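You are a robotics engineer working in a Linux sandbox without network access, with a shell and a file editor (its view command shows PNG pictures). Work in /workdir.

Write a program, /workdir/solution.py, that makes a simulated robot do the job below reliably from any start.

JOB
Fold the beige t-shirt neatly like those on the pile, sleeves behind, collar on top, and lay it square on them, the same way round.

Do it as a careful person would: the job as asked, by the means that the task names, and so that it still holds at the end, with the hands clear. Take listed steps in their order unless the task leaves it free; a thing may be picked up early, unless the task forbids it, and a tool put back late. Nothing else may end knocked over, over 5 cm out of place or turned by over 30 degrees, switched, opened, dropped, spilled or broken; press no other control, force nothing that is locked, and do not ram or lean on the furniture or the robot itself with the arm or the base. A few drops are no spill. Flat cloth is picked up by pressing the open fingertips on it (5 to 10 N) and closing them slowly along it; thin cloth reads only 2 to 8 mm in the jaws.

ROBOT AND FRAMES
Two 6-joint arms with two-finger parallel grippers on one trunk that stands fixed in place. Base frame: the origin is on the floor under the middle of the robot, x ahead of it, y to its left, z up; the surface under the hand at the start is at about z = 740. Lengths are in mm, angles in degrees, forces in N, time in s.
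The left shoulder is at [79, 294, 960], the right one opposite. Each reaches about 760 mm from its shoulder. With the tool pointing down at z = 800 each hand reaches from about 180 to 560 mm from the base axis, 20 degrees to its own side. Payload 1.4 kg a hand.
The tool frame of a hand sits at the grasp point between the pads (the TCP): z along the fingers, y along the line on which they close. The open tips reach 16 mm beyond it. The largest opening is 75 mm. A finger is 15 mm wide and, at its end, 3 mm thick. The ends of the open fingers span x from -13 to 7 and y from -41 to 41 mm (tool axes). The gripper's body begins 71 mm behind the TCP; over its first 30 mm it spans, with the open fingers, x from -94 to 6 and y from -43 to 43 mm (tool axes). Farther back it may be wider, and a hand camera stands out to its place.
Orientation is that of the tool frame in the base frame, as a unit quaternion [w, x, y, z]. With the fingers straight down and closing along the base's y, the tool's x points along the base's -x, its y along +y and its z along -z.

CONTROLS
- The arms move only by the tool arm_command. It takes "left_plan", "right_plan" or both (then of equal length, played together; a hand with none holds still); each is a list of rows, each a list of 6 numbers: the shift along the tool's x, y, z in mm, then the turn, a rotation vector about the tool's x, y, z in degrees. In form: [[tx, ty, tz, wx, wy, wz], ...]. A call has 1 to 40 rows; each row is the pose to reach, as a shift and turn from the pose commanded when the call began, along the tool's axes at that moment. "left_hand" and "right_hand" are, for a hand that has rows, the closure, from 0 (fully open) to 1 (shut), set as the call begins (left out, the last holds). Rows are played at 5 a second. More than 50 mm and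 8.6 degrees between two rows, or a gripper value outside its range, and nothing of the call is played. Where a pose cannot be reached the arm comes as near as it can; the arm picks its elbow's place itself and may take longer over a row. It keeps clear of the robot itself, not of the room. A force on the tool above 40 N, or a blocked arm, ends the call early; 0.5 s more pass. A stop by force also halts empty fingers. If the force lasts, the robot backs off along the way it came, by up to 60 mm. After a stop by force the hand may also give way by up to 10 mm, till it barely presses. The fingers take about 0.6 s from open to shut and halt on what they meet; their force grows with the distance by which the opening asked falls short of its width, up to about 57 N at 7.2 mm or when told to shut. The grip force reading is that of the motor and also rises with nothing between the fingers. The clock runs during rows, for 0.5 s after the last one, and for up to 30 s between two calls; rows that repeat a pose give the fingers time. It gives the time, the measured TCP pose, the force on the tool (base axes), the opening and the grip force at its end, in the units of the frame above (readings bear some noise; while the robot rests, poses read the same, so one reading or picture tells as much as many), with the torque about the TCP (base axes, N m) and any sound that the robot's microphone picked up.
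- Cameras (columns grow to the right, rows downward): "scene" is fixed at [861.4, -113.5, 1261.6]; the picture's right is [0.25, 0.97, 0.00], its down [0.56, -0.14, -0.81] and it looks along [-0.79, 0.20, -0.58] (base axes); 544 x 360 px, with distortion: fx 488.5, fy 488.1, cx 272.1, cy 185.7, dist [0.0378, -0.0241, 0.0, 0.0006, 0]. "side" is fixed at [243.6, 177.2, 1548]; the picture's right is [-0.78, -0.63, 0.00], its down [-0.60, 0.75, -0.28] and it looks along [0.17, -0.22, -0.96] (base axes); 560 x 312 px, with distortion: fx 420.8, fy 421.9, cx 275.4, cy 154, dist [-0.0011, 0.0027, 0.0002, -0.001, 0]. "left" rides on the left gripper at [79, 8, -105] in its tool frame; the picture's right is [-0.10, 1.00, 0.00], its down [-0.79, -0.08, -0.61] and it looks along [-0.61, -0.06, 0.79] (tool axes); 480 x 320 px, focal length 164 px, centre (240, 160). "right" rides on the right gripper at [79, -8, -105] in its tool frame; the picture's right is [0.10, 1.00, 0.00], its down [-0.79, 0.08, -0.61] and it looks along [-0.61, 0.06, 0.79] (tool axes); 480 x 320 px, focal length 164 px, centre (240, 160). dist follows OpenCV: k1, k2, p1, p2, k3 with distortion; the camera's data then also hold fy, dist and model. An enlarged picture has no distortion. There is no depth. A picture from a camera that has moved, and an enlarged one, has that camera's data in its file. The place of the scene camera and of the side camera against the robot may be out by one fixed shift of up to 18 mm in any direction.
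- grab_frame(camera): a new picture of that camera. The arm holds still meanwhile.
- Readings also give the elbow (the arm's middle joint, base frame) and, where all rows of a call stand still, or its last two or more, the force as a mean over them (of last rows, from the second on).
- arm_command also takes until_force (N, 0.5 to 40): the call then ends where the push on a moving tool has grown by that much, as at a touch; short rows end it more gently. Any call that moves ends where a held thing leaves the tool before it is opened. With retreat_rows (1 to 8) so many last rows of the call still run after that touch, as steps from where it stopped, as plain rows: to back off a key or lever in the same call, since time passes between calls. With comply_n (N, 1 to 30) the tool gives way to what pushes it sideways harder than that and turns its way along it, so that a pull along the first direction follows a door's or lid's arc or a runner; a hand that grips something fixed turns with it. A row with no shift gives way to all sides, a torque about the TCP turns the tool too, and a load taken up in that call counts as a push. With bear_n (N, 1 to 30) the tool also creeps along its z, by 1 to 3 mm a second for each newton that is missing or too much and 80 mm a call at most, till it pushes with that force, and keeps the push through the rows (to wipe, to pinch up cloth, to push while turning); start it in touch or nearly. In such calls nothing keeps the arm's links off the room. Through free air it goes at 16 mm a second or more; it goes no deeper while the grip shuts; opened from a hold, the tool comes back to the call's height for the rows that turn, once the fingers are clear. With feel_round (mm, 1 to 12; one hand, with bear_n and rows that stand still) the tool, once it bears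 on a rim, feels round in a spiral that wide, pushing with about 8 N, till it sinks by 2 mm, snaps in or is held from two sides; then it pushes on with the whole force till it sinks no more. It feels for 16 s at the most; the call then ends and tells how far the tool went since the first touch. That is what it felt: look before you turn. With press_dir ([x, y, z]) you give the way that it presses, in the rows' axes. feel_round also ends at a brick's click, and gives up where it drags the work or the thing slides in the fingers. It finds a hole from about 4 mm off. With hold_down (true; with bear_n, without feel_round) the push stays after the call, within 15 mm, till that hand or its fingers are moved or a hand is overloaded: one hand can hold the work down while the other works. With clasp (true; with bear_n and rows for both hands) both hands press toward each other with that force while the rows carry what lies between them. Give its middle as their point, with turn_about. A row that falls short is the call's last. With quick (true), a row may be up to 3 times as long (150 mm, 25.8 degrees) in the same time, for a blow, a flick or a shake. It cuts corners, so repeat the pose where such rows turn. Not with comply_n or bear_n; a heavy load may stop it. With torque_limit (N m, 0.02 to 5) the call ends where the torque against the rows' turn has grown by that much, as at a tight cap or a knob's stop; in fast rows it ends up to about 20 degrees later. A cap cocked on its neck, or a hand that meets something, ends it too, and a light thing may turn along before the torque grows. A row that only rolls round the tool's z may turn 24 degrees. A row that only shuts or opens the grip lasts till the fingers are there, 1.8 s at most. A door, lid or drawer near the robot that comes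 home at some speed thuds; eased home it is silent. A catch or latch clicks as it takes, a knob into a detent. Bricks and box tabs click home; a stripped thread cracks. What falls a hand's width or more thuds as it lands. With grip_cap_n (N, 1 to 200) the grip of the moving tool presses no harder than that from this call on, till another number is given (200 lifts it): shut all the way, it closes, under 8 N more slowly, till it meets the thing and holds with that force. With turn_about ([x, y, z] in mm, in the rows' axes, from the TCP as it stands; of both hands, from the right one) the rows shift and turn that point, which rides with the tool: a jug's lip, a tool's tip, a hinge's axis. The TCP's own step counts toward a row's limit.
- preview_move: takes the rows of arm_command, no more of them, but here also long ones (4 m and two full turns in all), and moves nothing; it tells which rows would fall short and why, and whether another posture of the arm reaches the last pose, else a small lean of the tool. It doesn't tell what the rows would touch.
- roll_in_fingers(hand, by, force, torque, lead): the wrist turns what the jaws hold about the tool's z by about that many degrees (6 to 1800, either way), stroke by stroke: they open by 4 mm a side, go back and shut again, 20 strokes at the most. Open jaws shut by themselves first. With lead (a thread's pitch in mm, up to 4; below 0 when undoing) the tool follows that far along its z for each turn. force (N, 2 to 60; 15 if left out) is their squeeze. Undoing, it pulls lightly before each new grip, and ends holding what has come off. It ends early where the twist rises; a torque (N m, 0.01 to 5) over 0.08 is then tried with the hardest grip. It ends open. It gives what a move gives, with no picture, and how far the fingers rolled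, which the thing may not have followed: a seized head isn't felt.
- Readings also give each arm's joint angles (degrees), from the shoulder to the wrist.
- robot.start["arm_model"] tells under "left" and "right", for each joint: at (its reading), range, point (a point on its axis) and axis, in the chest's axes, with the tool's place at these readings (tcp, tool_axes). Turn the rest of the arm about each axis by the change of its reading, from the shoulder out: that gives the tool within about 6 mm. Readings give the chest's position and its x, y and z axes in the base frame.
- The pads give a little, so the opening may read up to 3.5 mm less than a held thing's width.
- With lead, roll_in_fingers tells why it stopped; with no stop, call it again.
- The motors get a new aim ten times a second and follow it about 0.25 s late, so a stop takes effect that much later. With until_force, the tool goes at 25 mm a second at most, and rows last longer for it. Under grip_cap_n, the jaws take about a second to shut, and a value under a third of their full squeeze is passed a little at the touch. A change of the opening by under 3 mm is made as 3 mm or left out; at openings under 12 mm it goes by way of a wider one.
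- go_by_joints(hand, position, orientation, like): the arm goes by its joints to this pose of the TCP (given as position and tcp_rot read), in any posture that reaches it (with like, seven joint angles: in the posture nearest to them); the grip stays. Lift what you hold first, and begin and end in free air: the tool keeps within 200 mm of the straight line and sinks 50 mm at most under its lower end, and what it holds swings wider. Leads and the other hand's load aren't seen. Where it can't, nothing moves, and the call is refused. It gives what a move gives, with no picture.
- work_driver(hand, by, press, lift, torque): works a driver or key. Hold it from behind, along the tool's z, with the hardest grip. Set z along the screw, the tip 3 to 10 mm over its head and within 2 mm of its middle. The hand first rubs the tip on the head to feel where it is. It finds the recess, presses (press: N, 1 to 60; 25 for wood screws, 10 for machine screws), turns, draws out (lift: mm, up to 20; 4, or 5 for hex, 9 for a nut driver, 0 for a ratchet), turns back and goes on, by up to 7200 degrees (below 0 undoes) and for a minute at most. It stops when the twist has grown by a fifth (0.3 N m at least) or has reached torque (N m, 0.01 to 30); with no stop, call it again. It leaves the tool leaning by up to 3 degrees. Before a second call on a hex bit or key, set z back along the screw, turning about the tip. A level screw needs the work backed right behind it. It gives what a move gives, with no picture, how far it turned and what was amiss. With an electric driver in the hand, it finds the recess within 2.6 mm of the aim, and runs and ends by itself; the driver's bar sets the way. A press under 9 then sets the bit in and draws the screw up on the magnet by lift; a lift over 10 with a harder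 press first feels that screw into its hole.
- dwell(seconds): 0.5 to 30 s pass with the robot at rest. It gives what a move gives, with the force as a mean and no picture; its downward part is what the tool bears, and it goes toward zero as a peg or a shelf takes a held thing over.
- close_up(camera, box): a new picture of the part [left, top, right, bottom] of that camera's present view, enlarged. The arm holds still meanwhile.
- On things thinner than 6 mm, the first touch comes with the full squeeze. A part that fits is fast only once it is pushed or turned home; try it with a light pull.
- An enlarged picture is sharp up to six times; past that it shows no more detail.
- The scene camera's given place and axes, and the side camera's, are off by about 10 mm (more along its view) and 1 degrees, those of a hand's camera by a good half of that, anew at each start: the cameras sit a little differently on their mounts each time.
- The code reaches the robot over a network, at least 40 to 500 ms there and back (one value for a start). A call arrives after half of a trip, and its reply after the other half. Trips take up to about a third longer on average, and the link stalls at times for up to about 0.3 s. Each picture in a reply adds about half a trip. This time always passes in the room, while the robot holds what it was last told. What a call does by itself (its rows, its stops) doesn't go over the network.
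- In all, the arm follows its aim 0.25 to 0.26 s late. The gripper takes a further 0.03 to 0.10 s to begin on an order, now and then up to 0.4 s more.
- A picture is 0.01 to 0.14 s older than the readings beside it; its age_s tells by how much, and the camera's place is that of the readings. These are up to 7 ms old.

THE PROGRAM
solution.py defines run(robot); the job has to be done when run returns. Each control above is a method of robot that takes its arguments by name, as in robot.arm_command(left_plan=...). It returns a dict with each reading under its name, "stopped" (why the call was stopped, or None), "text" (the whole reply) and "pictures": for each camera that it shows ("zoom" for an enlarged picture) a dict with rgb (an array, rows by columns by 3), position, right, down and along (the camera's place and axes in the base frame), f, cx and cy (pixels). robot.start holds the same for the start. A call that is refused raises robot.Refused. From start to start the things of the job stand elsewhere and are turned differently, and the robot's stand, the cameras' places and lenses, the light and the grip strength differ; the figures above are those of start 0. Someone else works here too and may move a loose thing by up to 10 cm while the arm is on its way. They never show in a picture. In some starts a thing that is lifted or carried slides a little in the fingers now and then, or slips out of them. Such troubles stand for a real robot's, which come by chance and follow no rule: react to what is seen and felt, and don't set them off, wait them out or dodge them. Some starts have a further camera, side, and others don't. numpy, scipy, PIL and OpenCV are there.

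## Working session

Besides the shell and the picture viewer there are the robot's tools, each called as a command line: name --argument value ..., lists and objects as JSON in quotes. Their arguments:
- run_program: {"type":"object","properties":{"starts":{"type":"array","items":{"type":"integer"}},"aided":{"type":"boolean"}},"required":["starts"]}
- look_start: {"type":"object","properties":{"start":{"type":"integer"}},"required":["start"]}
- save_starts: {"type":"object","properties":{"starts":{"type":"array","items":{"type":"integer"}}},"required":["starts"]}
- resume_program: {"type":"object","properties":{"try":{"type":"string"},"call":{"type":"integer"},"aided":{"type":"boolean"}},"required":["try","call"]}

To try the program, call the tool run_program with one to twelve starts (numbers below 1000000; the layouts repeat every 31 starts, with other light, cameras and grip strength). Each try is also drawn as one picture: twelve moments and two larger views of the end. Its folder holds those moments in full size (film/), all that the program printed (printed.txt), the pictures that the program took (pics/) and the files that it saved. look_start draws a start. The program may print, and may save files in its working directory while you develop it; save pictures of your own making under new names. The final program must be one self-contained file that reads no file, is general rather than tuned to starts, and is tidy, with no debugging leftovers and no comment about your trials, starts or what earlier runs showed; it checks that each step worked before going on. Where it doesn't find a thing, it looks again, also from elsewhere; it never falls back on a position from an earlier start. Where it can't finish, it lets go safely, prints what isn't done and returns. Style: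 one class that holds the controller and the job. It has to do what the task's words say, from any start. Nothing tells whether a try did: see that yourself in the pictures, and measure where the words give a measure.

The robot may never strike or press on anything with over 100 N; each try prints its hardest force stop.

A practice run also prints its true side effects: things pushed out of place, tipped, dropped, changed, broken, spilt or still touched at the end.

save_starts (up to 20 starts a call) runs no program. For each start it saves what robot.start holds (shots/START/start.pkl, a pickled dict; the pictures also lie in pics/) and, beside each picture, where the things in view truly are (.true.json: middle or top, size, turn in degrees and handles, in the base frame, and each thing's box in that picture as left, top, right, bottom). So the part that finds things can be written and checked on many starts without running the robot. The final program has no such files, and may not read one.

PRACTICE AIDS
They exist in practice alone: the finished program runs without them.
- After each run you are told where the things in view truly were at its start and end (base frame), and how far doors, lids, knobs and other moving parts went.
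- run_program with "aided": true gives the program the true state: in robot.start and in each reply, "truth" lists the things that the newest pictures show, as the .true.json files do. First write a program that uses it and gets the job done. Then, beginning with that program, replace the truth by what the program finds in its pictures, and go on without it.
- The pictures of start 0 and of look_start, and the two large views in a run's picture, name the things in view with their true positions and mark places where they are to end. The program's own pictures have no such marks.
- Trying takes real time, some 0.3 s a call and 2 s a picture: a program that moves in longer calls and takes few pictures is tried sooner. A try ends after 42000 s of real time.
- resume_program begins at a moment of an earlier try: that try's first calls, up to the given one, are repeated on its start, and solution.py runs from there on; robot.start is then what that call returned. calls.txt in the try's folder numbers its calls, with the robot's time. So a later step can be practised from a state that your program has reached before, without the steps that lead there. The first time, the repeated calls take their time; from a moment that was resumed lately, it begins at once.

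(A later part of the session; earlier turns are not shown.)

```bash
cd /workdir; cat dev/job.py; cat dev/e17.py; cat dev/hooks.py; cat dev/mk.sh; cat dev/sig.py; head -c 1500 dev/cal.py
```

```text
    # Looking at the work

    def look(self, hand, poses):
        views = []
        for pose in poses:
            self.go({hand: pose})
            views.append(self.snap(hand))
        return views

    def viewpoint(self, hand, target, yaw, distance=370.0):
        """A pose within reach from which the camera has the target in the clear part of its picture."""
        upright = tool(yaw)
        sight = upright @ unit(np.array([-0.25, 0, 1]))
        ideal = target - distance * sight
        for share in np.arange(0, 0.7, 0.02):
            camera = ideal + (self.base[hand] - ideal) * [share, share, 0]
            axes = turn(np.degrees(np.cross(sight, unit(target - camera)))) @ upright
            pose = camera - axes @ self.mount[hand][0], axes
            if self.reaches(hand, pose):
                break
        return pose

    def around_pile(self, pile, height):
        middle = place(pile, (FOLDED[-1] + COLLAR_TIPS) / 2, 0, height)
        return [self.viewpoint("right", middle, pile[2] + yaw, 330) for yaw in (-90, 0, 90)]

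    def find_pile(self):
        views = self.look("right", [(np.array([420, -300, 1000.0]), tool(-90)), (np.array([400, -380, 1000.0]), tool(-10))])
        guess = self.search(views, FOLDED, range(-88, 90, 8), 36)
        views = self.look("right", self.around_pile(guess, 40))
        self.pile, count = self.fit_shape(views, guess, [30, 30, 10, 1, 1, 1, 1, 3], (10, 36))
        self.note("pile", self.pile, count)

    def fit_to_collar(self, views, guess, heights, keep, shifts=(0, -18)):
        """Fits the shape from several starts and takes the fit that lies best on the collar."""
        spread = np.r_[12, 12, 2.5, 15 * (guess[3:7] < 200), 20 * (guess[BOTTOM] > 0)]
        points = np.concatenate([self.edge_points(view, 6)[0] for view in views])
        fits = [self.fit_shape(views, np.r_[place(guess, u, v)[:2], guess[2:]], spread, heights, keep)[0]
                for u in shifts for v in (-16, 0, 16)]
        counts = [((np.abs(shape_gap(fit, points)) < 2.5) & (local(fit, points)[:, 0] > 410)).sum() for fit in fits]
        self.note("collar", counts)
        return fits[np.argmax(counts)]

    def locate(self, views, guess, keep, span=100):
        """Moves and turns a shape to where most of the cloth's edge lies on the kept part of its outline."""
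        cell, corner = 4.0, np.array([-200.0, -500.0])
        us, vs = np.arange(corner[0], 650, cell), np.arange(corner[1], 500, cell)
        grid = np.dstack(np.meshgrid(us, vs, indexing="ij")).reshape(-1, 2)
        gap = shape_gap(np.r_[0, 0, 0, guess[3:]], grid)
        worth = (np.exp(-(gap / 6) ** 2) - 0.3 * (gap < -15)) * keep(*grid.T) * (1 + (grid[:, 0] > 400))
        worth, rim = np.float32(worth.reshape(len(us), len(vs))), int(span / cell)
        points = np.concatenate([self.edge_points(view, 5)[0] for view in views])
        best = -np.inf, guess
        for yaw in guess[2] + np.arange(-18, 19, 3):
            frame = np.r_[place(np.r_[place(guess, MIDDLE, 0)[:2], yaw], -MIDDLE, 0)[:2], yaw]
            seen = np.histogram2d(*local(frame, points).T, bins=[np.r_[us, us[-1] + cell] - cell / 2, np.r_[vs, vs[-1] + cell] - cell / 2])[0]
            score = cv2.matchTemplate(np.pad(np.float32(seen > 0), rim), worth, cv2.TM_CCORR)
            if score.max() > best[0]:
                shift = (np.array(np.unravel_index(score.argmax(), score.shape)) - rim) * cell
                best = score.max(), np.r_[place(frame, *shift)[:2], yaw, guess[3:]]
        self.note("located", best[0], local(guess, place(best[1], MIDDLE, 0)) - [MIDDLE, 0], best[1][2] - guess[2])
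        return best[1]

    def survey(self, hands, heights, tag="", least=-300):
        middle, views = place(self.shirt, (max(self.shirt[BOTTOM], 0) + NECK) / 2, 0), []
        for hand in hands:
            views += self.look(hand, [self.viewpoint(hand, middle + SIDE[hand] * 25 * Y, self.shirt[2] - SIDE[hand] * 90)])
            self.go({hand: self.parked(hand)})
        self.shirt = self.locate(views, self.shirt, lambda u, v: (u > 200) & (v > least))
        self.shirt = self.fit_to_collar(views, self.shirt, heights, lambda u, v: (u > 40) & (v > least), (0,))
        self.note("survey", tag, self.shirt)
        self.tell(tag)
        self.picture(tag, views)
        return views

    def bottom_edge(self, views, shape, height):
        """A frame on the middle of the shape's near edge, and the width there."""
        bottom = max(shape[BOTTOM], 0)
        us, vs = np.arange(bottom - 70, bottom + 80.0), np.arange(-220, 160.0)
        cloth = np.uint8(self.top_view(views, shape, us, vs, height) > 0)
        parts = cv2.connectedComponents(cv2.morphologyEx(cloth, cv2.MORPH_OPEN, np.ones((3, 3), np.uint8)))[1]
        cloth = parts == np.bincount(parts[-1], parts[-1] > 0).argmax()
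        first = int(np.median(cloth.argmax(0)[cloth.any(0)]))
        band = cloth[first + 15:first + 45]
        right, left = np.median(vs[band.argmax(1)]), np.median(vs[::-1][band[:, ::-1].argmax(1)])
        ends = [np.median(us[cloth.argmax(0)][np.abs(vs - v) < 18]) for v in (right + 30, left - 30)]
        yaw = np.degrees(np.arctan2(ends[0] - ends[1], left - right - 60))
        self.note("edge", ends, right, left, yaw)
        return np.r_[place(shape, np.mean(ends), (right + left) / 2)[:2], shape[2] + yaw], left - right

    def find_corner(self, view, corner, outward):
        """The (u, v) of the cloth's corner that points outward near the expected one, or None."""
        us, vs = (np.arange(middle - 80, middle + 80, 1.0) for middle in corner)
        cloth = np.uint8(self.top_view([view], self.shirt, us, vs, 3.0) > 0)
        parts = cv2.connectedComponents(cv2.morphologyEx(cloth, cv2.MORPH_OPEN, np.ones((3, 3), np.uint8)))[1]
        inside = parts[tuple(np.int32(80 - 68 * outward))]
        points = np.argwhere(parts == inside) + [us[0], vs[0]]
        reach = points @ outward
        found = points[reach > reach.max() - 3].mean(0) + 3 * outward
        self.note("corner", found - corner, inside)
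        return found if inside and np.abs(found - corner).max() < 65 else None

    # Handling cloth

    def lag(self, hand):
        """How far, on the level, friction has left the hand from its aim."""
        return (self.read_pose(hand)[0] - self.sent[hand][0]) * [1, 1, 0]

    def hover(self, goals, opening, rises=(90, 55, 32)):
        self.follow({h: [(tip + rise * Z, axes) for rise in rises] for h, (tip, axes) in goals.items()}, opening=opening)

    def pinch(self, goals, force=9.0, tag=""):
        """Presses the open fingertips on the cloth from a hover and shuts them; gives the hands that hold it."""
        down = {h: self.nominal(h, (tip - self.lag(h), axes)) for h, (tip, axes) in goals.items()}
        self.play({h: [(pose[0] + 14 * Z, pose[1]), pose, self.pressed(h, pose, force)] for h, pose in down.items()}, step=16)
        self.note("pressed", tag, {h: (self.pose(h)[0] - goals[h][0], self.reading[h + "_ft_force"]) for h in goals})
        self.grip(goals, 0, hold=2)
        self.note("shut", {h: (self.pose(h)[0] - goals[h][0], self.opening(h), self.reading[h + "_ft_force"]) for h in goals})
        return [h for h in goals if self.opening(h) > 0.6]

    def let_go(self, hands, opening=30):
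        self.grip(hands, opening)
        ways = {}
        for hand in hands:
            tip, axes = self.aim(hand)
            ways[hand] = [(tip + 15 * Z - 25 * axes[:, 2], axes), (tip + 80 * Z - 55 * axes[:, 2], axes)]
        self.follow(ways)

    def swing(self, hand, goal, arch, bow=0.0):
        """Carries what a hand holds over to the goal in a half ellipse."""
        start = self.pose(hand)[0] * [1, 1, 0] + TABLE * Z, self.aim(hand)[1]
        height, way = arch * np.linalg.norm(goal[0] - start[0]) / 2, []
        for angle in np.linspace(0, np.pi, 9):
            share = (1 - np.cos(angle)) / 2
            tip, axes = blend(start, goal, share)
            way.append((tip + (Z * height + turn(Z, self.shirt[2])[:, 0] * bow * (1 - share) * 1.5) * np.sin(angle), axes))
        self.follow({hand: way}, step=30)
        self.note("swung", local(self.shirt, self.pose(hand)[0]), round(self.pose(hand)[0][2] - TABLE), self.opening(hand))

    def within_reach(self, hand, pose):
        """The pose, drawn toward the arm's base as far as is needed to reach it with a moderate tilt."""
        tip, axes = pose
        while self.nominal(hand, (tip, axes))[1][2, 2] > -0.62 or not self.linkage(hand, self.nominal(hand, (tip, axes)))[2]:
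            tip = tip - 3 * turn(Z, self.shirt[2])[:, 0]
        slant = np.degrees(np.arccos(-self.nominal(hand, (tip, axes))[1][2, 2]))
        self.note("drawn in", tip - pose[0], slant)
        return (tip + 1.3 * max(slant - 30, 0) * Z, axes), slant

    def fold_side(self, hand, along=12, arch=0.4, bow=-20, mirror=232, ahead=20):
        side = SIDE[hand]
        edge = unit(OUTLINE[3] - OUTLINE[4])
        offset = (along * edge + 9 * np.array([-edge[1], edge[0]])) * [1, side]
        cuff = place(self.shirt, 332, side * 246)
        axes = self.steepest(hand, cuff, self.shirt[2] + side * 25)
        self.go({hand: (cuff + 90 * Z, axes)}, opening=OPEN)
        u, v = self.find_corner(self.snap(hand), OUTLINE[4] * [1, side], np.array([0.23, side * 0.97])) + offset
        cuff = place(self.shirt, u, v)
        grip = cuff, self.steepest(hand, cuff, self.shirt[2] + side * 25)
        self.hover({hand: grip}, 36, (55, 32))
        self.pinch({hand: grip}, tag="cuff")
        goal, slant = self.within_reach(hand, self.over(hand, u + ahead, mirror - abs(v), 17, 25))
        far = np.clip((slant - 35) / 12, 0, 1)
        self.swing(hand, goal, arch + 0.12 * far, bow - 25 * far)
        self.let_go([hand])
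        self.shirt[CUT[hand]] = 92
        self.grip([hand], OPEN, hold=0)
        return self.survey([hand, HANDS[hand == "right"]], (3, 12), tag=hand)

    def hem_grip(self, hand):
        """The outermost place on the hem where the hand can press, as (inset, v, yaw, tilt)."""
        self.go({hand: self.over(hand, 90, 130, 170, -80, 0)})
        turns = ((-90, 10), (-90, -10), (-75, -20), (-60, -25))
        for inset in range(9, 70, 10):
            for v in range(152, 70, -13):
                for yaw, tilt in turns:
                    pose = self.over(hand, inset, v, 3, yaw, tilt)
                    if self.reaches(hand, pose) and self.can_press(hand, pose):
                        return inset, v, yaw, tilt
        raise RuntimeError("the hem is out of reach")

    def fold_up(self, fold=216, lift=200, taut=0, roll=True):
        grips = {}
        for hand in HANDS[::-1]:
            grips[hand] = self.hem_grip(hand)
        self.note("hem grips", grips)

        def carry(frame, way, step=25):
            self.follow({h: [(place(frame, u, SIDE[h] * grips[h][1], height), tool(frame[2] - SIDE[h] * 90, 5))
                             for u, height in way] for h in HANDS}, step=step)
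        goals = {h: self.over(h, inset, v, 2, yaw, tilt) for h, (inset, v, yaw, tilt) in grips.items()}
        self.hover(goals, 36)
        self.pinch(goals, tag="hem")
        self.follow({h: [(tip + 25 * Z, axes), (tip + 90 * Z + 15 * X, axes)] for h, (tip, axes) in goals.items()}, step=25)
        radius = fold - max(grip[0] for grip in grips.values()) - 14
        u, v = local(self.shirt, place(self.pile, MIDDLE, 0))
        aside = max(0, v + 395)
        wanted = np.clip(u + (aside - v) * np.tan(np.radians(self.shirt[2] - self.pile[2])), 150, MIDDLE)
        line = np.r_[place(self.shirt, wanted - MIDDLE, aside)[:2], self.shirt[2]]
        back = 45
        while any(place(line, fold - back, SIDE[h] * grips[h][1])[0] < 225 or
                  np.linalg.norm((place(line, fold - back, SIDE[h] * grips[h][1]) - self.base[h])[:2]) < 215 for h in HANDS):
            back -= 5
        self.note("line", wanted, aside, back)
        for attempt in range(2):
            hold = self.aim("left")[1]
            self.follow({h: [(place(line, fold - back, SIDE[h] * grips[h][1], lift), tool(line[2] + SIDE[h] * grips[h][2], grips[h][3]))] for h in HANDS}, step=25)
            carry(line, [(fold + 10, radius - 10)])
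            self.note("lifted", {h: self.opening(h) for h in HANDS}, radius, lift)
            views = self.views["lift"] = [self.snap(h) for h in HANDS]
            guess = np.r_[place(line, 20, 0)[:2], self.shirt[2:]]
            self.shirt = self.fit_to_collar(views, self.locate(views, guess, lambda u, v: u > 290), (3,), lambda u, v: u > 290, (0,))
            beyond = local(line, place(self.shirt, MIDDLE, 0))[0] - MIDDLE
            self.note("dragged", beyond, local(line, place(self.shirt, MIDDLE, 0))[1], self.shirt[2] - line[2])
            self.tell("lifted")
            if beyond < 15:
                break
            lift += 0.9 * beyond
        self.save("liftview", np.hstack([v["rgb"] for v in views]))
        carry(self.shirt, [(fold + (radius + taut * a / 80) * np.sin(np.radians(a)), radius * np.cos(np.radians(a))) for a in (15, 40, 60)]
              + [(fold + radius + taut - 4, 22)])
        self.note("laid", {h: (local(self.shirt, self.pose(h)[0]), round(self.pose(h)[0][2] - TABLE), self.opening(h)) for h in HANDS})
        self.grip(HANDS, 30)
        carry(self.shirt, [(fold + radius + taut + 25, 28), (fold + radius + taut + 30, 110)])
        self.go({h: (self.aim(h)[0] + 60 * Z + 60 * SIDE[h] * Y, self.aim(h)[1]) for h in HANDS}, opening=OPEN)
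        self.go({"left": self.parked("left")})
        self.shirt[BOTTOM] = fold
        return self.survey(HANDS, (3, 8), tag="half")

    def draw_onto_pile(self, high=150, end=-45, along=12, tuck=False):
        hand = "right"
        edge = unit(OUTLINE[3] - OUTLINE[4])
        offset = (along * edge + 9 * np.array([-edge[1], edge[0]])) * [1, -1]
        cuff = place(self.shirt, 332, -246)
        axes = self.steepest(hand, cuff, self.shirt[2] - 25)
        self.go({hand: (cuff + 100 * Z, axes)}, opening=OPEN)
        view = self.snap(hand)
        self.save("cuffview", view["rgb"])
        u, v = self.find_corner(view, OUTLINE[4] * [1, -1], np.array([0.23, -0.97])) + offset
        cuff = place(self.shirt, u, v)
        self.note("cuff at", local(self.pile, cuff), "body at", local(self.pile, place(self.shirt, MIDDLE, 0)), self.shirt[2] - self.pile[2])
        grip = cuff, self.steepest(hand, cuff, self.shirt[2] - 25)
        self.hover({hand: grip}, 36, (70, 32))
        self.pinch({hand: grip}, tag="cuff")
        turned = self.shirt[2] - self.pile[2]
        goal_u = u + 0.4 * 160 * np.sin(np.radians(turned))
        axes = tool(self.pile[2] - 25, 0, 0)
        u0, v0 = local(self.pile, cuff)
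        way = [(u0, v0 - 8, 0.45 * high + 20), (u0, (v0 + 70) / 2, 0.85 * high), (goal_u, 60, high),
               (goal_u, 10, 0.8 * high + 11), (goal_u, end + 20, 0.4 * high + 33), (goal_u, end, PILE_TOP + 14)]
        if tuck:
            self.follow({hand: [(place(self.shirt, u, v + dv, height), grip[1]) for dv, height in ((15, 45), (80, 70), (160, 65), (215, 45), (160, 110))]}, step=30)
            way[:2] = [(u0, v0 + 100, 150), (u0, (v0 + 100) / 2, max(high, 140))]
        self.follow({hand: [(place(self.pile, *way[k]), axes) for k in range(3)]}, step=25)
        self.peek("apex", ["scene", "side"])
        self.follow({hand: [(place(self.pile, *way[k]), axes) for k in range(3, 6)]}, step=25)
        self.note("drawn", local(self.pile, self.pose(hand)[0]), self.opening(hand))
        self.let_go([hand])
        self.grip([hand], OPEN, hold=0)
        self.shirt[:3] = np.r_[place(self.pile, 0, 168)[:2], self.pile[2]]
        views = self.survey(HANDS, (4, 16), tag="drawn", least=-70)
        self.note("body at", local(self.pile, place(self.shirt, MIDDLE, 0)), self.shirt[2] - self.pile[2])
        return views

    def turn_over(self, views, apex=175, opening=60, depth=42, lean=10, lean2=55, end=-80):
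        hand = "right"
        us, vs = np.arange(MIDDLE - 20, MIDDLE + 20.0), np.arange(30, 170.0)
        edge = vs[0] + np.median((self.top_view(views, self.shirt, us, vs, 8) < 0).argmax(1))
        self.note("left edge", edge, local(self.pile, place(self.shirt, MIDDLE, edge)))
        slant = np.radians(lean)
        grip = (place(self.shirt, MIDDLE, edge - depth + opening / 2 * np.cos(slant), opening / 2 * np.sin(slant) + 2),
                tool(self.shirt[2], 0, -lean))
        self.hover({hand: grip}, opening, (120, 70, 45))
        self.pinch({hand: grip}, tag="side")
        start, goal = self.pose(hand)[0], place(self.pile, MIDDLE, end, PILE_TOP + 26)
        way = []
        for angle in np.linspace(0, np.pi, 11)[1:]:
            share = (1 - np.cos(angle)) / 2
            way.append((start + (goal - start) * share + (apex - 38) * np.sin(angle) * Z,
                        tool(self.shirt[2] + (self.pile[2] - self.shirt[2]) * share, 0, -lean + (lean + lean2) * share ** 2)))
        self.follow({hand: way[:5]}, step=25)
        self.peek("flip", ["scene", "side"])
        self.follow({hand: way[5:]}, step=25)
        self.note("put", local(self.pile, self.pose(hand)[0]), self.pose(hand)[0][2] - TABLE, self.opening(hand), self.pose(hand)[1][:, 2])
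        self.grip([hand], 30)
        self.follow({hand: [(place(self.pile, MIDDLE, end - out, PILE_TOP + height), way[-1][1]) for out, height in ((40, 34), (60, 90))]}, step=25)
        self.go({hand: (self.aim(hand)[0] + 60 * Z, tool(self.pile[2]))}, opening=OPEN)
        self.finish()

    def finish(self):
        pile, self.pile = self.pile, None
        views = self.look("right", self.around_pile(pile, 60)[:2])
        self.shirt = self.pile = pile
        self.tell("final")
        self.views["final"] = views
        self.save("final", self.mosaic(views[:1], self.pile, np.arange(500, 170, -1), np.arange(150, -150, -1), 66))
        self.save("final2", cv2.resize(views[1]["rgb"][:180, 120:360], None, fx=1.25, fy=1.25, interpolation=cv2.INTER_CUBIC))
        self.go({"right": self.parked("right")})
def run(robot):
    b=Dev(robot); b.preset(); b.find_pile(); b.go({'right':b.parked('right')}); b.mark('start')
    i=[0,1,3,5,6,9,15,16,22,23,25,27].index(which(robot))
    pull=[dict(high=90),dict(high=190),dict(high=140,tuck=True)][i%3]; apex=[130,175,215][(i+i//3)%3]; pin=[dict(opening=60,depth=42),dict(opening=44,depth=26)][(i//2)%2]; arch=[.4,.7][i%2]
    b.note('VARIANT',arch,pull,apex,pin)
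    try:
        v=b.fold_up(); b.mark('half')
        v=b.fold_side('left',ahead=5,bow=0,arch=arch,mirror=238); b.mark('left')
        v=b.draw_onto_pile(**pull); b.mark('drawn')
        b.turn_over(v,apex,**pin); b.mark('end')
    except Exception as e:
        import traceback; b.note(traceback.format_exc())

import pickle,time
np.set_printoptions(precision=1,suppress=True,linewidth=220,legacy='1.25')
LOG=open('log.txt','w')
class Dev(ShirtFolder):
    n=0; truth=None; npic=0; peeks=True
    def note(s,*a): print(f"[{s.n} t={s.reading['t']:.0f}]",*a,file=LOG,flush=True)
    def command(s,**k):
        super().command(**k); s.n+=1; r=s.reading
        ex=[l for l in r['text'].split('\n') if l and not l.startswith(('left_','right_','chest','t:','left joints allow','right joints allow','stops so far'))]
        if ex or r['stopped']: s.note('   ..',r['stopped'],ex)
    def grab(s,cam):
        r=s.robot.grab_frame(camera=cam); s.n+=1
        if 'truth' in r and any(t['name']=='beige t-shirt' for t in r['truth']): s.truth=r['truth']
        return r['pictures'][cam]
    def snap(s,hand): return s.view_of(hand,s.grab(hand))
    def save(s,name,rgb):
        s.npic+=1; cv2.imwrite(f'd{s.npic:02d}_{name}.png',rgb[:,:,::-1])
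    def peek(s,tag,hands):
        if s.peeks:
            for h in hands:
                if h in s.robot.start['pictures']: s.save(tag+'_'+h,s.grab(h)['rgb'])
    def tell(s,tag):
        if s.truth is None: return
        T=[t for t in s.truth if t['name']=='beige t-shirt'][0]; f=lambda p:local(s.shirt,np.array(p)).round().astype(int).tolist()
        s.note('TRUTH',tag,'hemR,hemL,cuffL,cuffR',[f(p) for p in T['own_corners']],'neck',f(T['neck']),'top',T['top_z']-TABLE)
        if tag=='final':
            P=max([t for t in s.truth if t['name'].startswith('folded')] or [None],key=lambda t:t and t['centre'][2])
            if P: s.note('ONPILE',[local(np.r_[P['centre'][:2],P['yaw']+90],np.array(p)).round().astype(int).tolist() for p in T['corners']+[T['neck']]],T['top_z']-782)
    def mosaic(s,views,frame,us,vs,height=5):
        grid=place(frame,0,0,height)+np.dstack(np.meshgrid(us,vs,indexing='ij'))@turn(Z,frame[2]).T[:2]
        im=np.zeros(grid.shape,np.uint8); best=np.zeros(grid.shape[:2])
        for v in views:
            p,R=s.camera(v); sp=np.float32(s.pixels(v,(grid-p)@R.T)-.5)
            ok=cv2.remap(np.float32(s.clear_of_gripper(v)),sp[...,0],sp[...,1],cv2.INTER_LINEAR)>.99; d=np.linalg.norm(grid-p,axis=2); w=ok*((p[2]-TABLE)/d)**4/d**2
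            c=cv2.remap(v['rgb'],sp[...,0],sp[...,1],cv2.INTER_CUBIC); im[w>best]=c[w>best]; best=np.maximum(w,best)
        if len(frame)>3:
            m=np.abs(shape_gap(frame,grid.reshape(-1,3)).reshape(im.shape[:2]))<.55; m&=(np.add.outer(np.arange(len(us)),np.arange(len(vs)))%8<3); im[m]=(0,255,0)
        return im
    def picture(s,tag,views):
        s.views[tag]=views
        s.save('top_'+tag,s.mosaic(views,s.shirt,np.arange(480,max(-30,s.shirt[7]-50),-1),np.arange(290 if tag=='half' else 130,-290,-1),6 if s.shirt[7]<0 else 12))
    views={}; marks={}
    def state(s): return pickle.loads(pickle.dumps({k:getattr(s,k,None) for k in ('sent','error','stated_mount','mount','colours','shirt','pile','n')}))
    def mark(s,tag):
        s.marks[tag]=s.state(); s.note('MARK',tag); pickle.dump((s.marks,s.views),open('state.pkl','wb'))
    def preset(s):
        c=CAL[which(s.robot)]; s.error={h:np.array(e) for h,e in c['error'].items()}; s.mount={h:tuple(map(np.array,m)) for h,m in c['mount'].items()}
        s.colours=c['colours']; s.shirt=np.array(c['shirt']); s.go({h:s.parked(h) for h in HANDS})
def pick(robot,table,default=None): return table.get(which(robot),default)
cd /workdir && cat dev/core.py dev/job.py dev/sig.py dev/cal.py dev/hooks.py dev/$1.py > solution.py && python3 -c "import ast;ast.parse(open('solution.py').read())"
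SIG= {(342.9, 195.5, 953.2): 0, (301.0, 252.4, 1006.8): 1, (353.0, 177.9, 952.9): 2, (344.6, 254.4, 988.1): 3, (316.4, 116.3, 953.1): 4, (267.3, 53.7, 953.3): 5, (297.7, 260.2, 991.2): 6, (255.0, 99.2, 1010.5): 7, (310.9, 118.5, 953.4): 8, (344.8, 196.3, 952.8): 9, (294.0, 156.9, 1023.6): 10, (296.8, 152.3, 1007.6): 11, (349.7, 183.6, 953.8): 12, (266.2, 74.0, 1012.4): 13, (344.2, 200.4, 978.6): 14, (293.7, 165.6, 1017.5): 15, (285.8, 177.0, 997.2): 16, (321.2, 229.1, 1019.6): 17, (326.3, 68.8, 954.2): 18, (342.4, 197.6, 974.9): 19, (338.5, 205.6, 952.3): 20, (353.9, 184.1, 952.5): 21, (257.8, 91.4, 995.2): 22, (270.8, 53.2, 952.9): 23, (358.6, 168.8, 953.5): 24, (324.3, 226.8, 997.0): 25, (312.2, 123.3, 953.6): 26, (355.9, 174.3, 953.4): 27, (300.3, 150.4, 1022.5): 28, (335.2, 214.1, 952.4): 29, (267.3, 50.2, 953.1): 30}
def which(robot): return SIG.get(tuple(robot.start['left_position']))
PILE= {0: [522.0, -326.0, 10.0], 1: [508.0, -275.0, 9.0], 2: [543.0, -331.0, -6.0], 3: [482.0, -295.0, 9.0], 5: [478.0, -476.0, 17.0], 6: [487.0, -283.0, 2.0], 7: [482.0, -474.0, 11.0], 8: [471.0, -392.0, 9.0], 9: [471.0, -390.0, 4.0], 10: [463.0, -370.0, 7.0], 11: [499.0, -330.0, 19.0], 12: [506.0, -359.0, 19.0], 13: [498.0, -443.0, 24.0], 14: [467.0, -370.0, 16.0], 15: [519.0, -383.0, 28.0], 16: [551.0, -345.0, 5.0], 17: [489.0, -321.0, 26.0], 18: [487.0, -465.0, 5.0], 19: [546.0, -358.0, 18.0], 20: [496.0, -330.0, 8.0], 21: [481.0, -375.0, 3.0], 22: [473.0, -506.0, -2.0], 23: [551.0, -476.0, -10.0], 24: [509.0, -355.0, 9.0], 25: [551.0, -290.0, 20.0], 26: [473.0, -386.0, 11.0], 27: [576.0, -368.0, 3.0], 28: [524.0, -404.0, 7.0], 29: [502.0, -347.0, 18.0], 30: [502.0, -456.0, 29.0], 4: [515, -498, -4]}
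CAL={0: {'error': {'right': [-0.21, -0.202, 1.027, -0.543, 0.561, -1.03, -0.018, 0.207, -4.503, -2.717, -0.631, 2.069, -2.129, 3.044, -4.541, 1.018, 0.99, 0.09, -2.173, -1.608], 'left': [0.682, -1.763, 2.572, 1.391, -1.183, 1.487, 0.45, 0.289, 4.502, -0.996, 0.068, 3.359, 2.129, 0.583, -5.149, -1.16, -7.066, 0.975, 2.605, 2.271]}, 'mount': {'right': [[83.14, -9.343, -124.421], [[0.097661, 0.995232, 0.001771], [-0.786606, 0.078396, -0.612522], [-0.609763, 0.058383, 0.790537]]], 'left': [[73.449, 8.055, -114.586], [[-0.092712, 0.995711, 0.000739], [-0.786857, -0.072824, -0.612769], [-0.610054, -0.057432, 0.790263]]]}, 'colours': {'right': [0.14, 132.297, 0.095, 0.192], 'left': [0.136, 146.805, 0.092, 0.167]}, 'shirt': [263.53, -9.53, 15.83, 400.0, 400.0, 400.0, 400.0, -100.0]}, 1: {'error': {'right': [-1.345, -0.873, 0.882, 5.413, -1.321, 0.75, -0.63, 1.431, 11.975, -6.736, 2.089, 3.394, 4.249, -4.891, -5.032, 5.109, -7.426, -1.718, -0.359, -3.016], 'left': [0.097, -2.023, 3.054, -6.257, -1.116, 3.384, -0.165, 0.533, -11.98, 2.833, 8.54, -3.954, -4.255, -2.139, -0.408, 0.614, 1.769, -4.236, -2.297, 1.615]}, 'mount': {'right': [[80.176, -7.271, -122.878], [[0.100962, 0.994908, 0.001841], [-0.785086, 0.080839, -0.614108], [-0.611163, 0.060534, 0.789252]]], 'left': [[82.544, 13.676, -119.608], [[-0.096097, 0.995395, -0.001049], [-0.786724, -0.076558, -0.612374], [-0.6097, -0.057956, 0.790545]]]}, 'colours': {'right': [0.17, 121.475, 0.138, 0.226], 'left': [0.148, 143.191, 0.11, 0.
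```

```bash
cd /workdir; cat dev/grid.py; cat dev/lg.sh; cat dev/off.py; python3 dev/grid.py 020 0.62 top_half,top_left,top_drawn,final 0,1,3,5,6,9 a; python3 dev/grid.py 020 0.62 top_half,top_left,top_drawn,final 15,16,22,23,25,27 b; sh dev/lg.sh 020 "ONPILE|VARIANT" 0 1 3 5 6 9 15 16 22 23 25 27
```

```text
# grid.py run scale tags starts : one column a start, one row a tag
import sys,glob,cv2,numpy as np
run,sc,tags,starts=int(sys.argv[1]),float(sys.argv[2]),sys.argv[3].split(','),sys.argv[4].split(',')
rows=[]
for t in tags:
    ims=[]
    for k in starts:
        f=sorted(glob.glob(f'/workdir/runs/{run:03d}_start{k}/d*_{t}.png')); im=cv2.imread(f[-1]) if f else np.zeros((20,20,3),np.uint8)
        im=cv2.resize(im,None,fx=sc,fy=sc,interpolation=cv2.INTER_AREA); cv2.putText(im,k,(2,12),0,.45,(0,255,255),1); ims.append(im)
    rows.append(ims)
w=max(i.shape[1] for r in rows for i in r)+2
cv2.imwrite('/workdir/dev/'+(sys.argv[5] if len(sys.argv)>5 else 'a')+'.png',np.vstack([np.hstack([np.pad(i,((0,max(j.shape[0] for j in r)-i.shape[0]+2),(0,w-i.shape[1]),(0,0))) for i in r]) for r in rows]))
# lg.sh run pattern starts...
r=$1; p=$2; shift; shift
for k in "$@"; do echo "== $k"; grep -hE "$p" /workdir/runs/0${r}_start$k/log.txt | sed 's/\[[0-9]* t=[0-9]*\] //; s/array//g; s/hand out of reach, approached as far as the arm can//; s/\([0-9]\.[0-9]\)[0-9]*/\1/g; s/  */ /g' | cut -c1-190; done
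# offline helpers: a controller restored from a saved state
import sys,pickle,os; sys.path.insert(0,'/workdir/dev'); sys.path.insert(0,'/workdir')
import numpy as np,cv2
np.set_printoptions(precision=1,suppress=True,linewidth=220)
os.makedirs('/tmp/fake',exist_ok=True); os.chdir('/tmp/fake')
import solution as S
os.chdir('/workdir')
class R:
    def __init__(s,k): s.start=pickle.load(open(f'/workdir/shots/{k}/start.pkl','rb'))
def load(run,k,name='state.pkl'):
    d=pickle.load(open(f'/workdir/runs/{run:03d}_start{k}/{name}','rb')); b=S.Dev(R(k%31)); b.__dict__.update(d[0]); b.note=lambda *a:print(*a); return (b,)+tuple(d[1:])
def tile(ims,cols,out='dev/a.png',sc=1):
    ims=[cv2.resize(i,None,fx=sc,fy=sc,interpolation=cv2.INTER_AREA) for i in ims]
    h=max(i.shape[0] for i in ims); w=max(i.shape[1] for i in ims); ims=[np.pad(i,((0,h-i.shape[0]+2),(0,w-i.shape[1]+2),(0,0))) for i in ims]
    while len(ims)%cols: ims.append(ims[0]*0)
    cv2.imwrite('/workdir/'+out,np.vstack([np.hstack(ims[i:i+cols]) for i in range(0,len(ims),cols)])[:,:,::-1])
== 0
== 1
== 3
== 5
== 6
== 9
== 15
== 16
== 22
== 23
== 25
== 27grep: /workdir/runs/0020_start0/log.txt: No such file or directory
grep: /workdir/runs/0020_start1/log.txt: No such file or directory
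grep: /workdir/runs/0020_start3/log.txt: No such file or directory
grep: /workdir/runs/0020_start5/log.txt: No such file or directory
grep: /workdir/runs/0020_start6/log.txt: No such file or directory
grep: /workdir/runs/0020_start9/log.txt: No such file or directory
grep: /workdir/runs/0020_start15/log.txt: No such file or directory
grep: /workdir/runs/0020_start16/log.txt: No such file or directory
grep: /workdir/runs/0020_start22/log.txt: No such file or directory
grep: /workdir/runs/0020_start23/log.txt: No such file or directory
grep: /workdir/runs/0020_start25/log.txt: No such file or directory
grep: /workdir/runs/0020_start27/log.txt: No such file or directory
```

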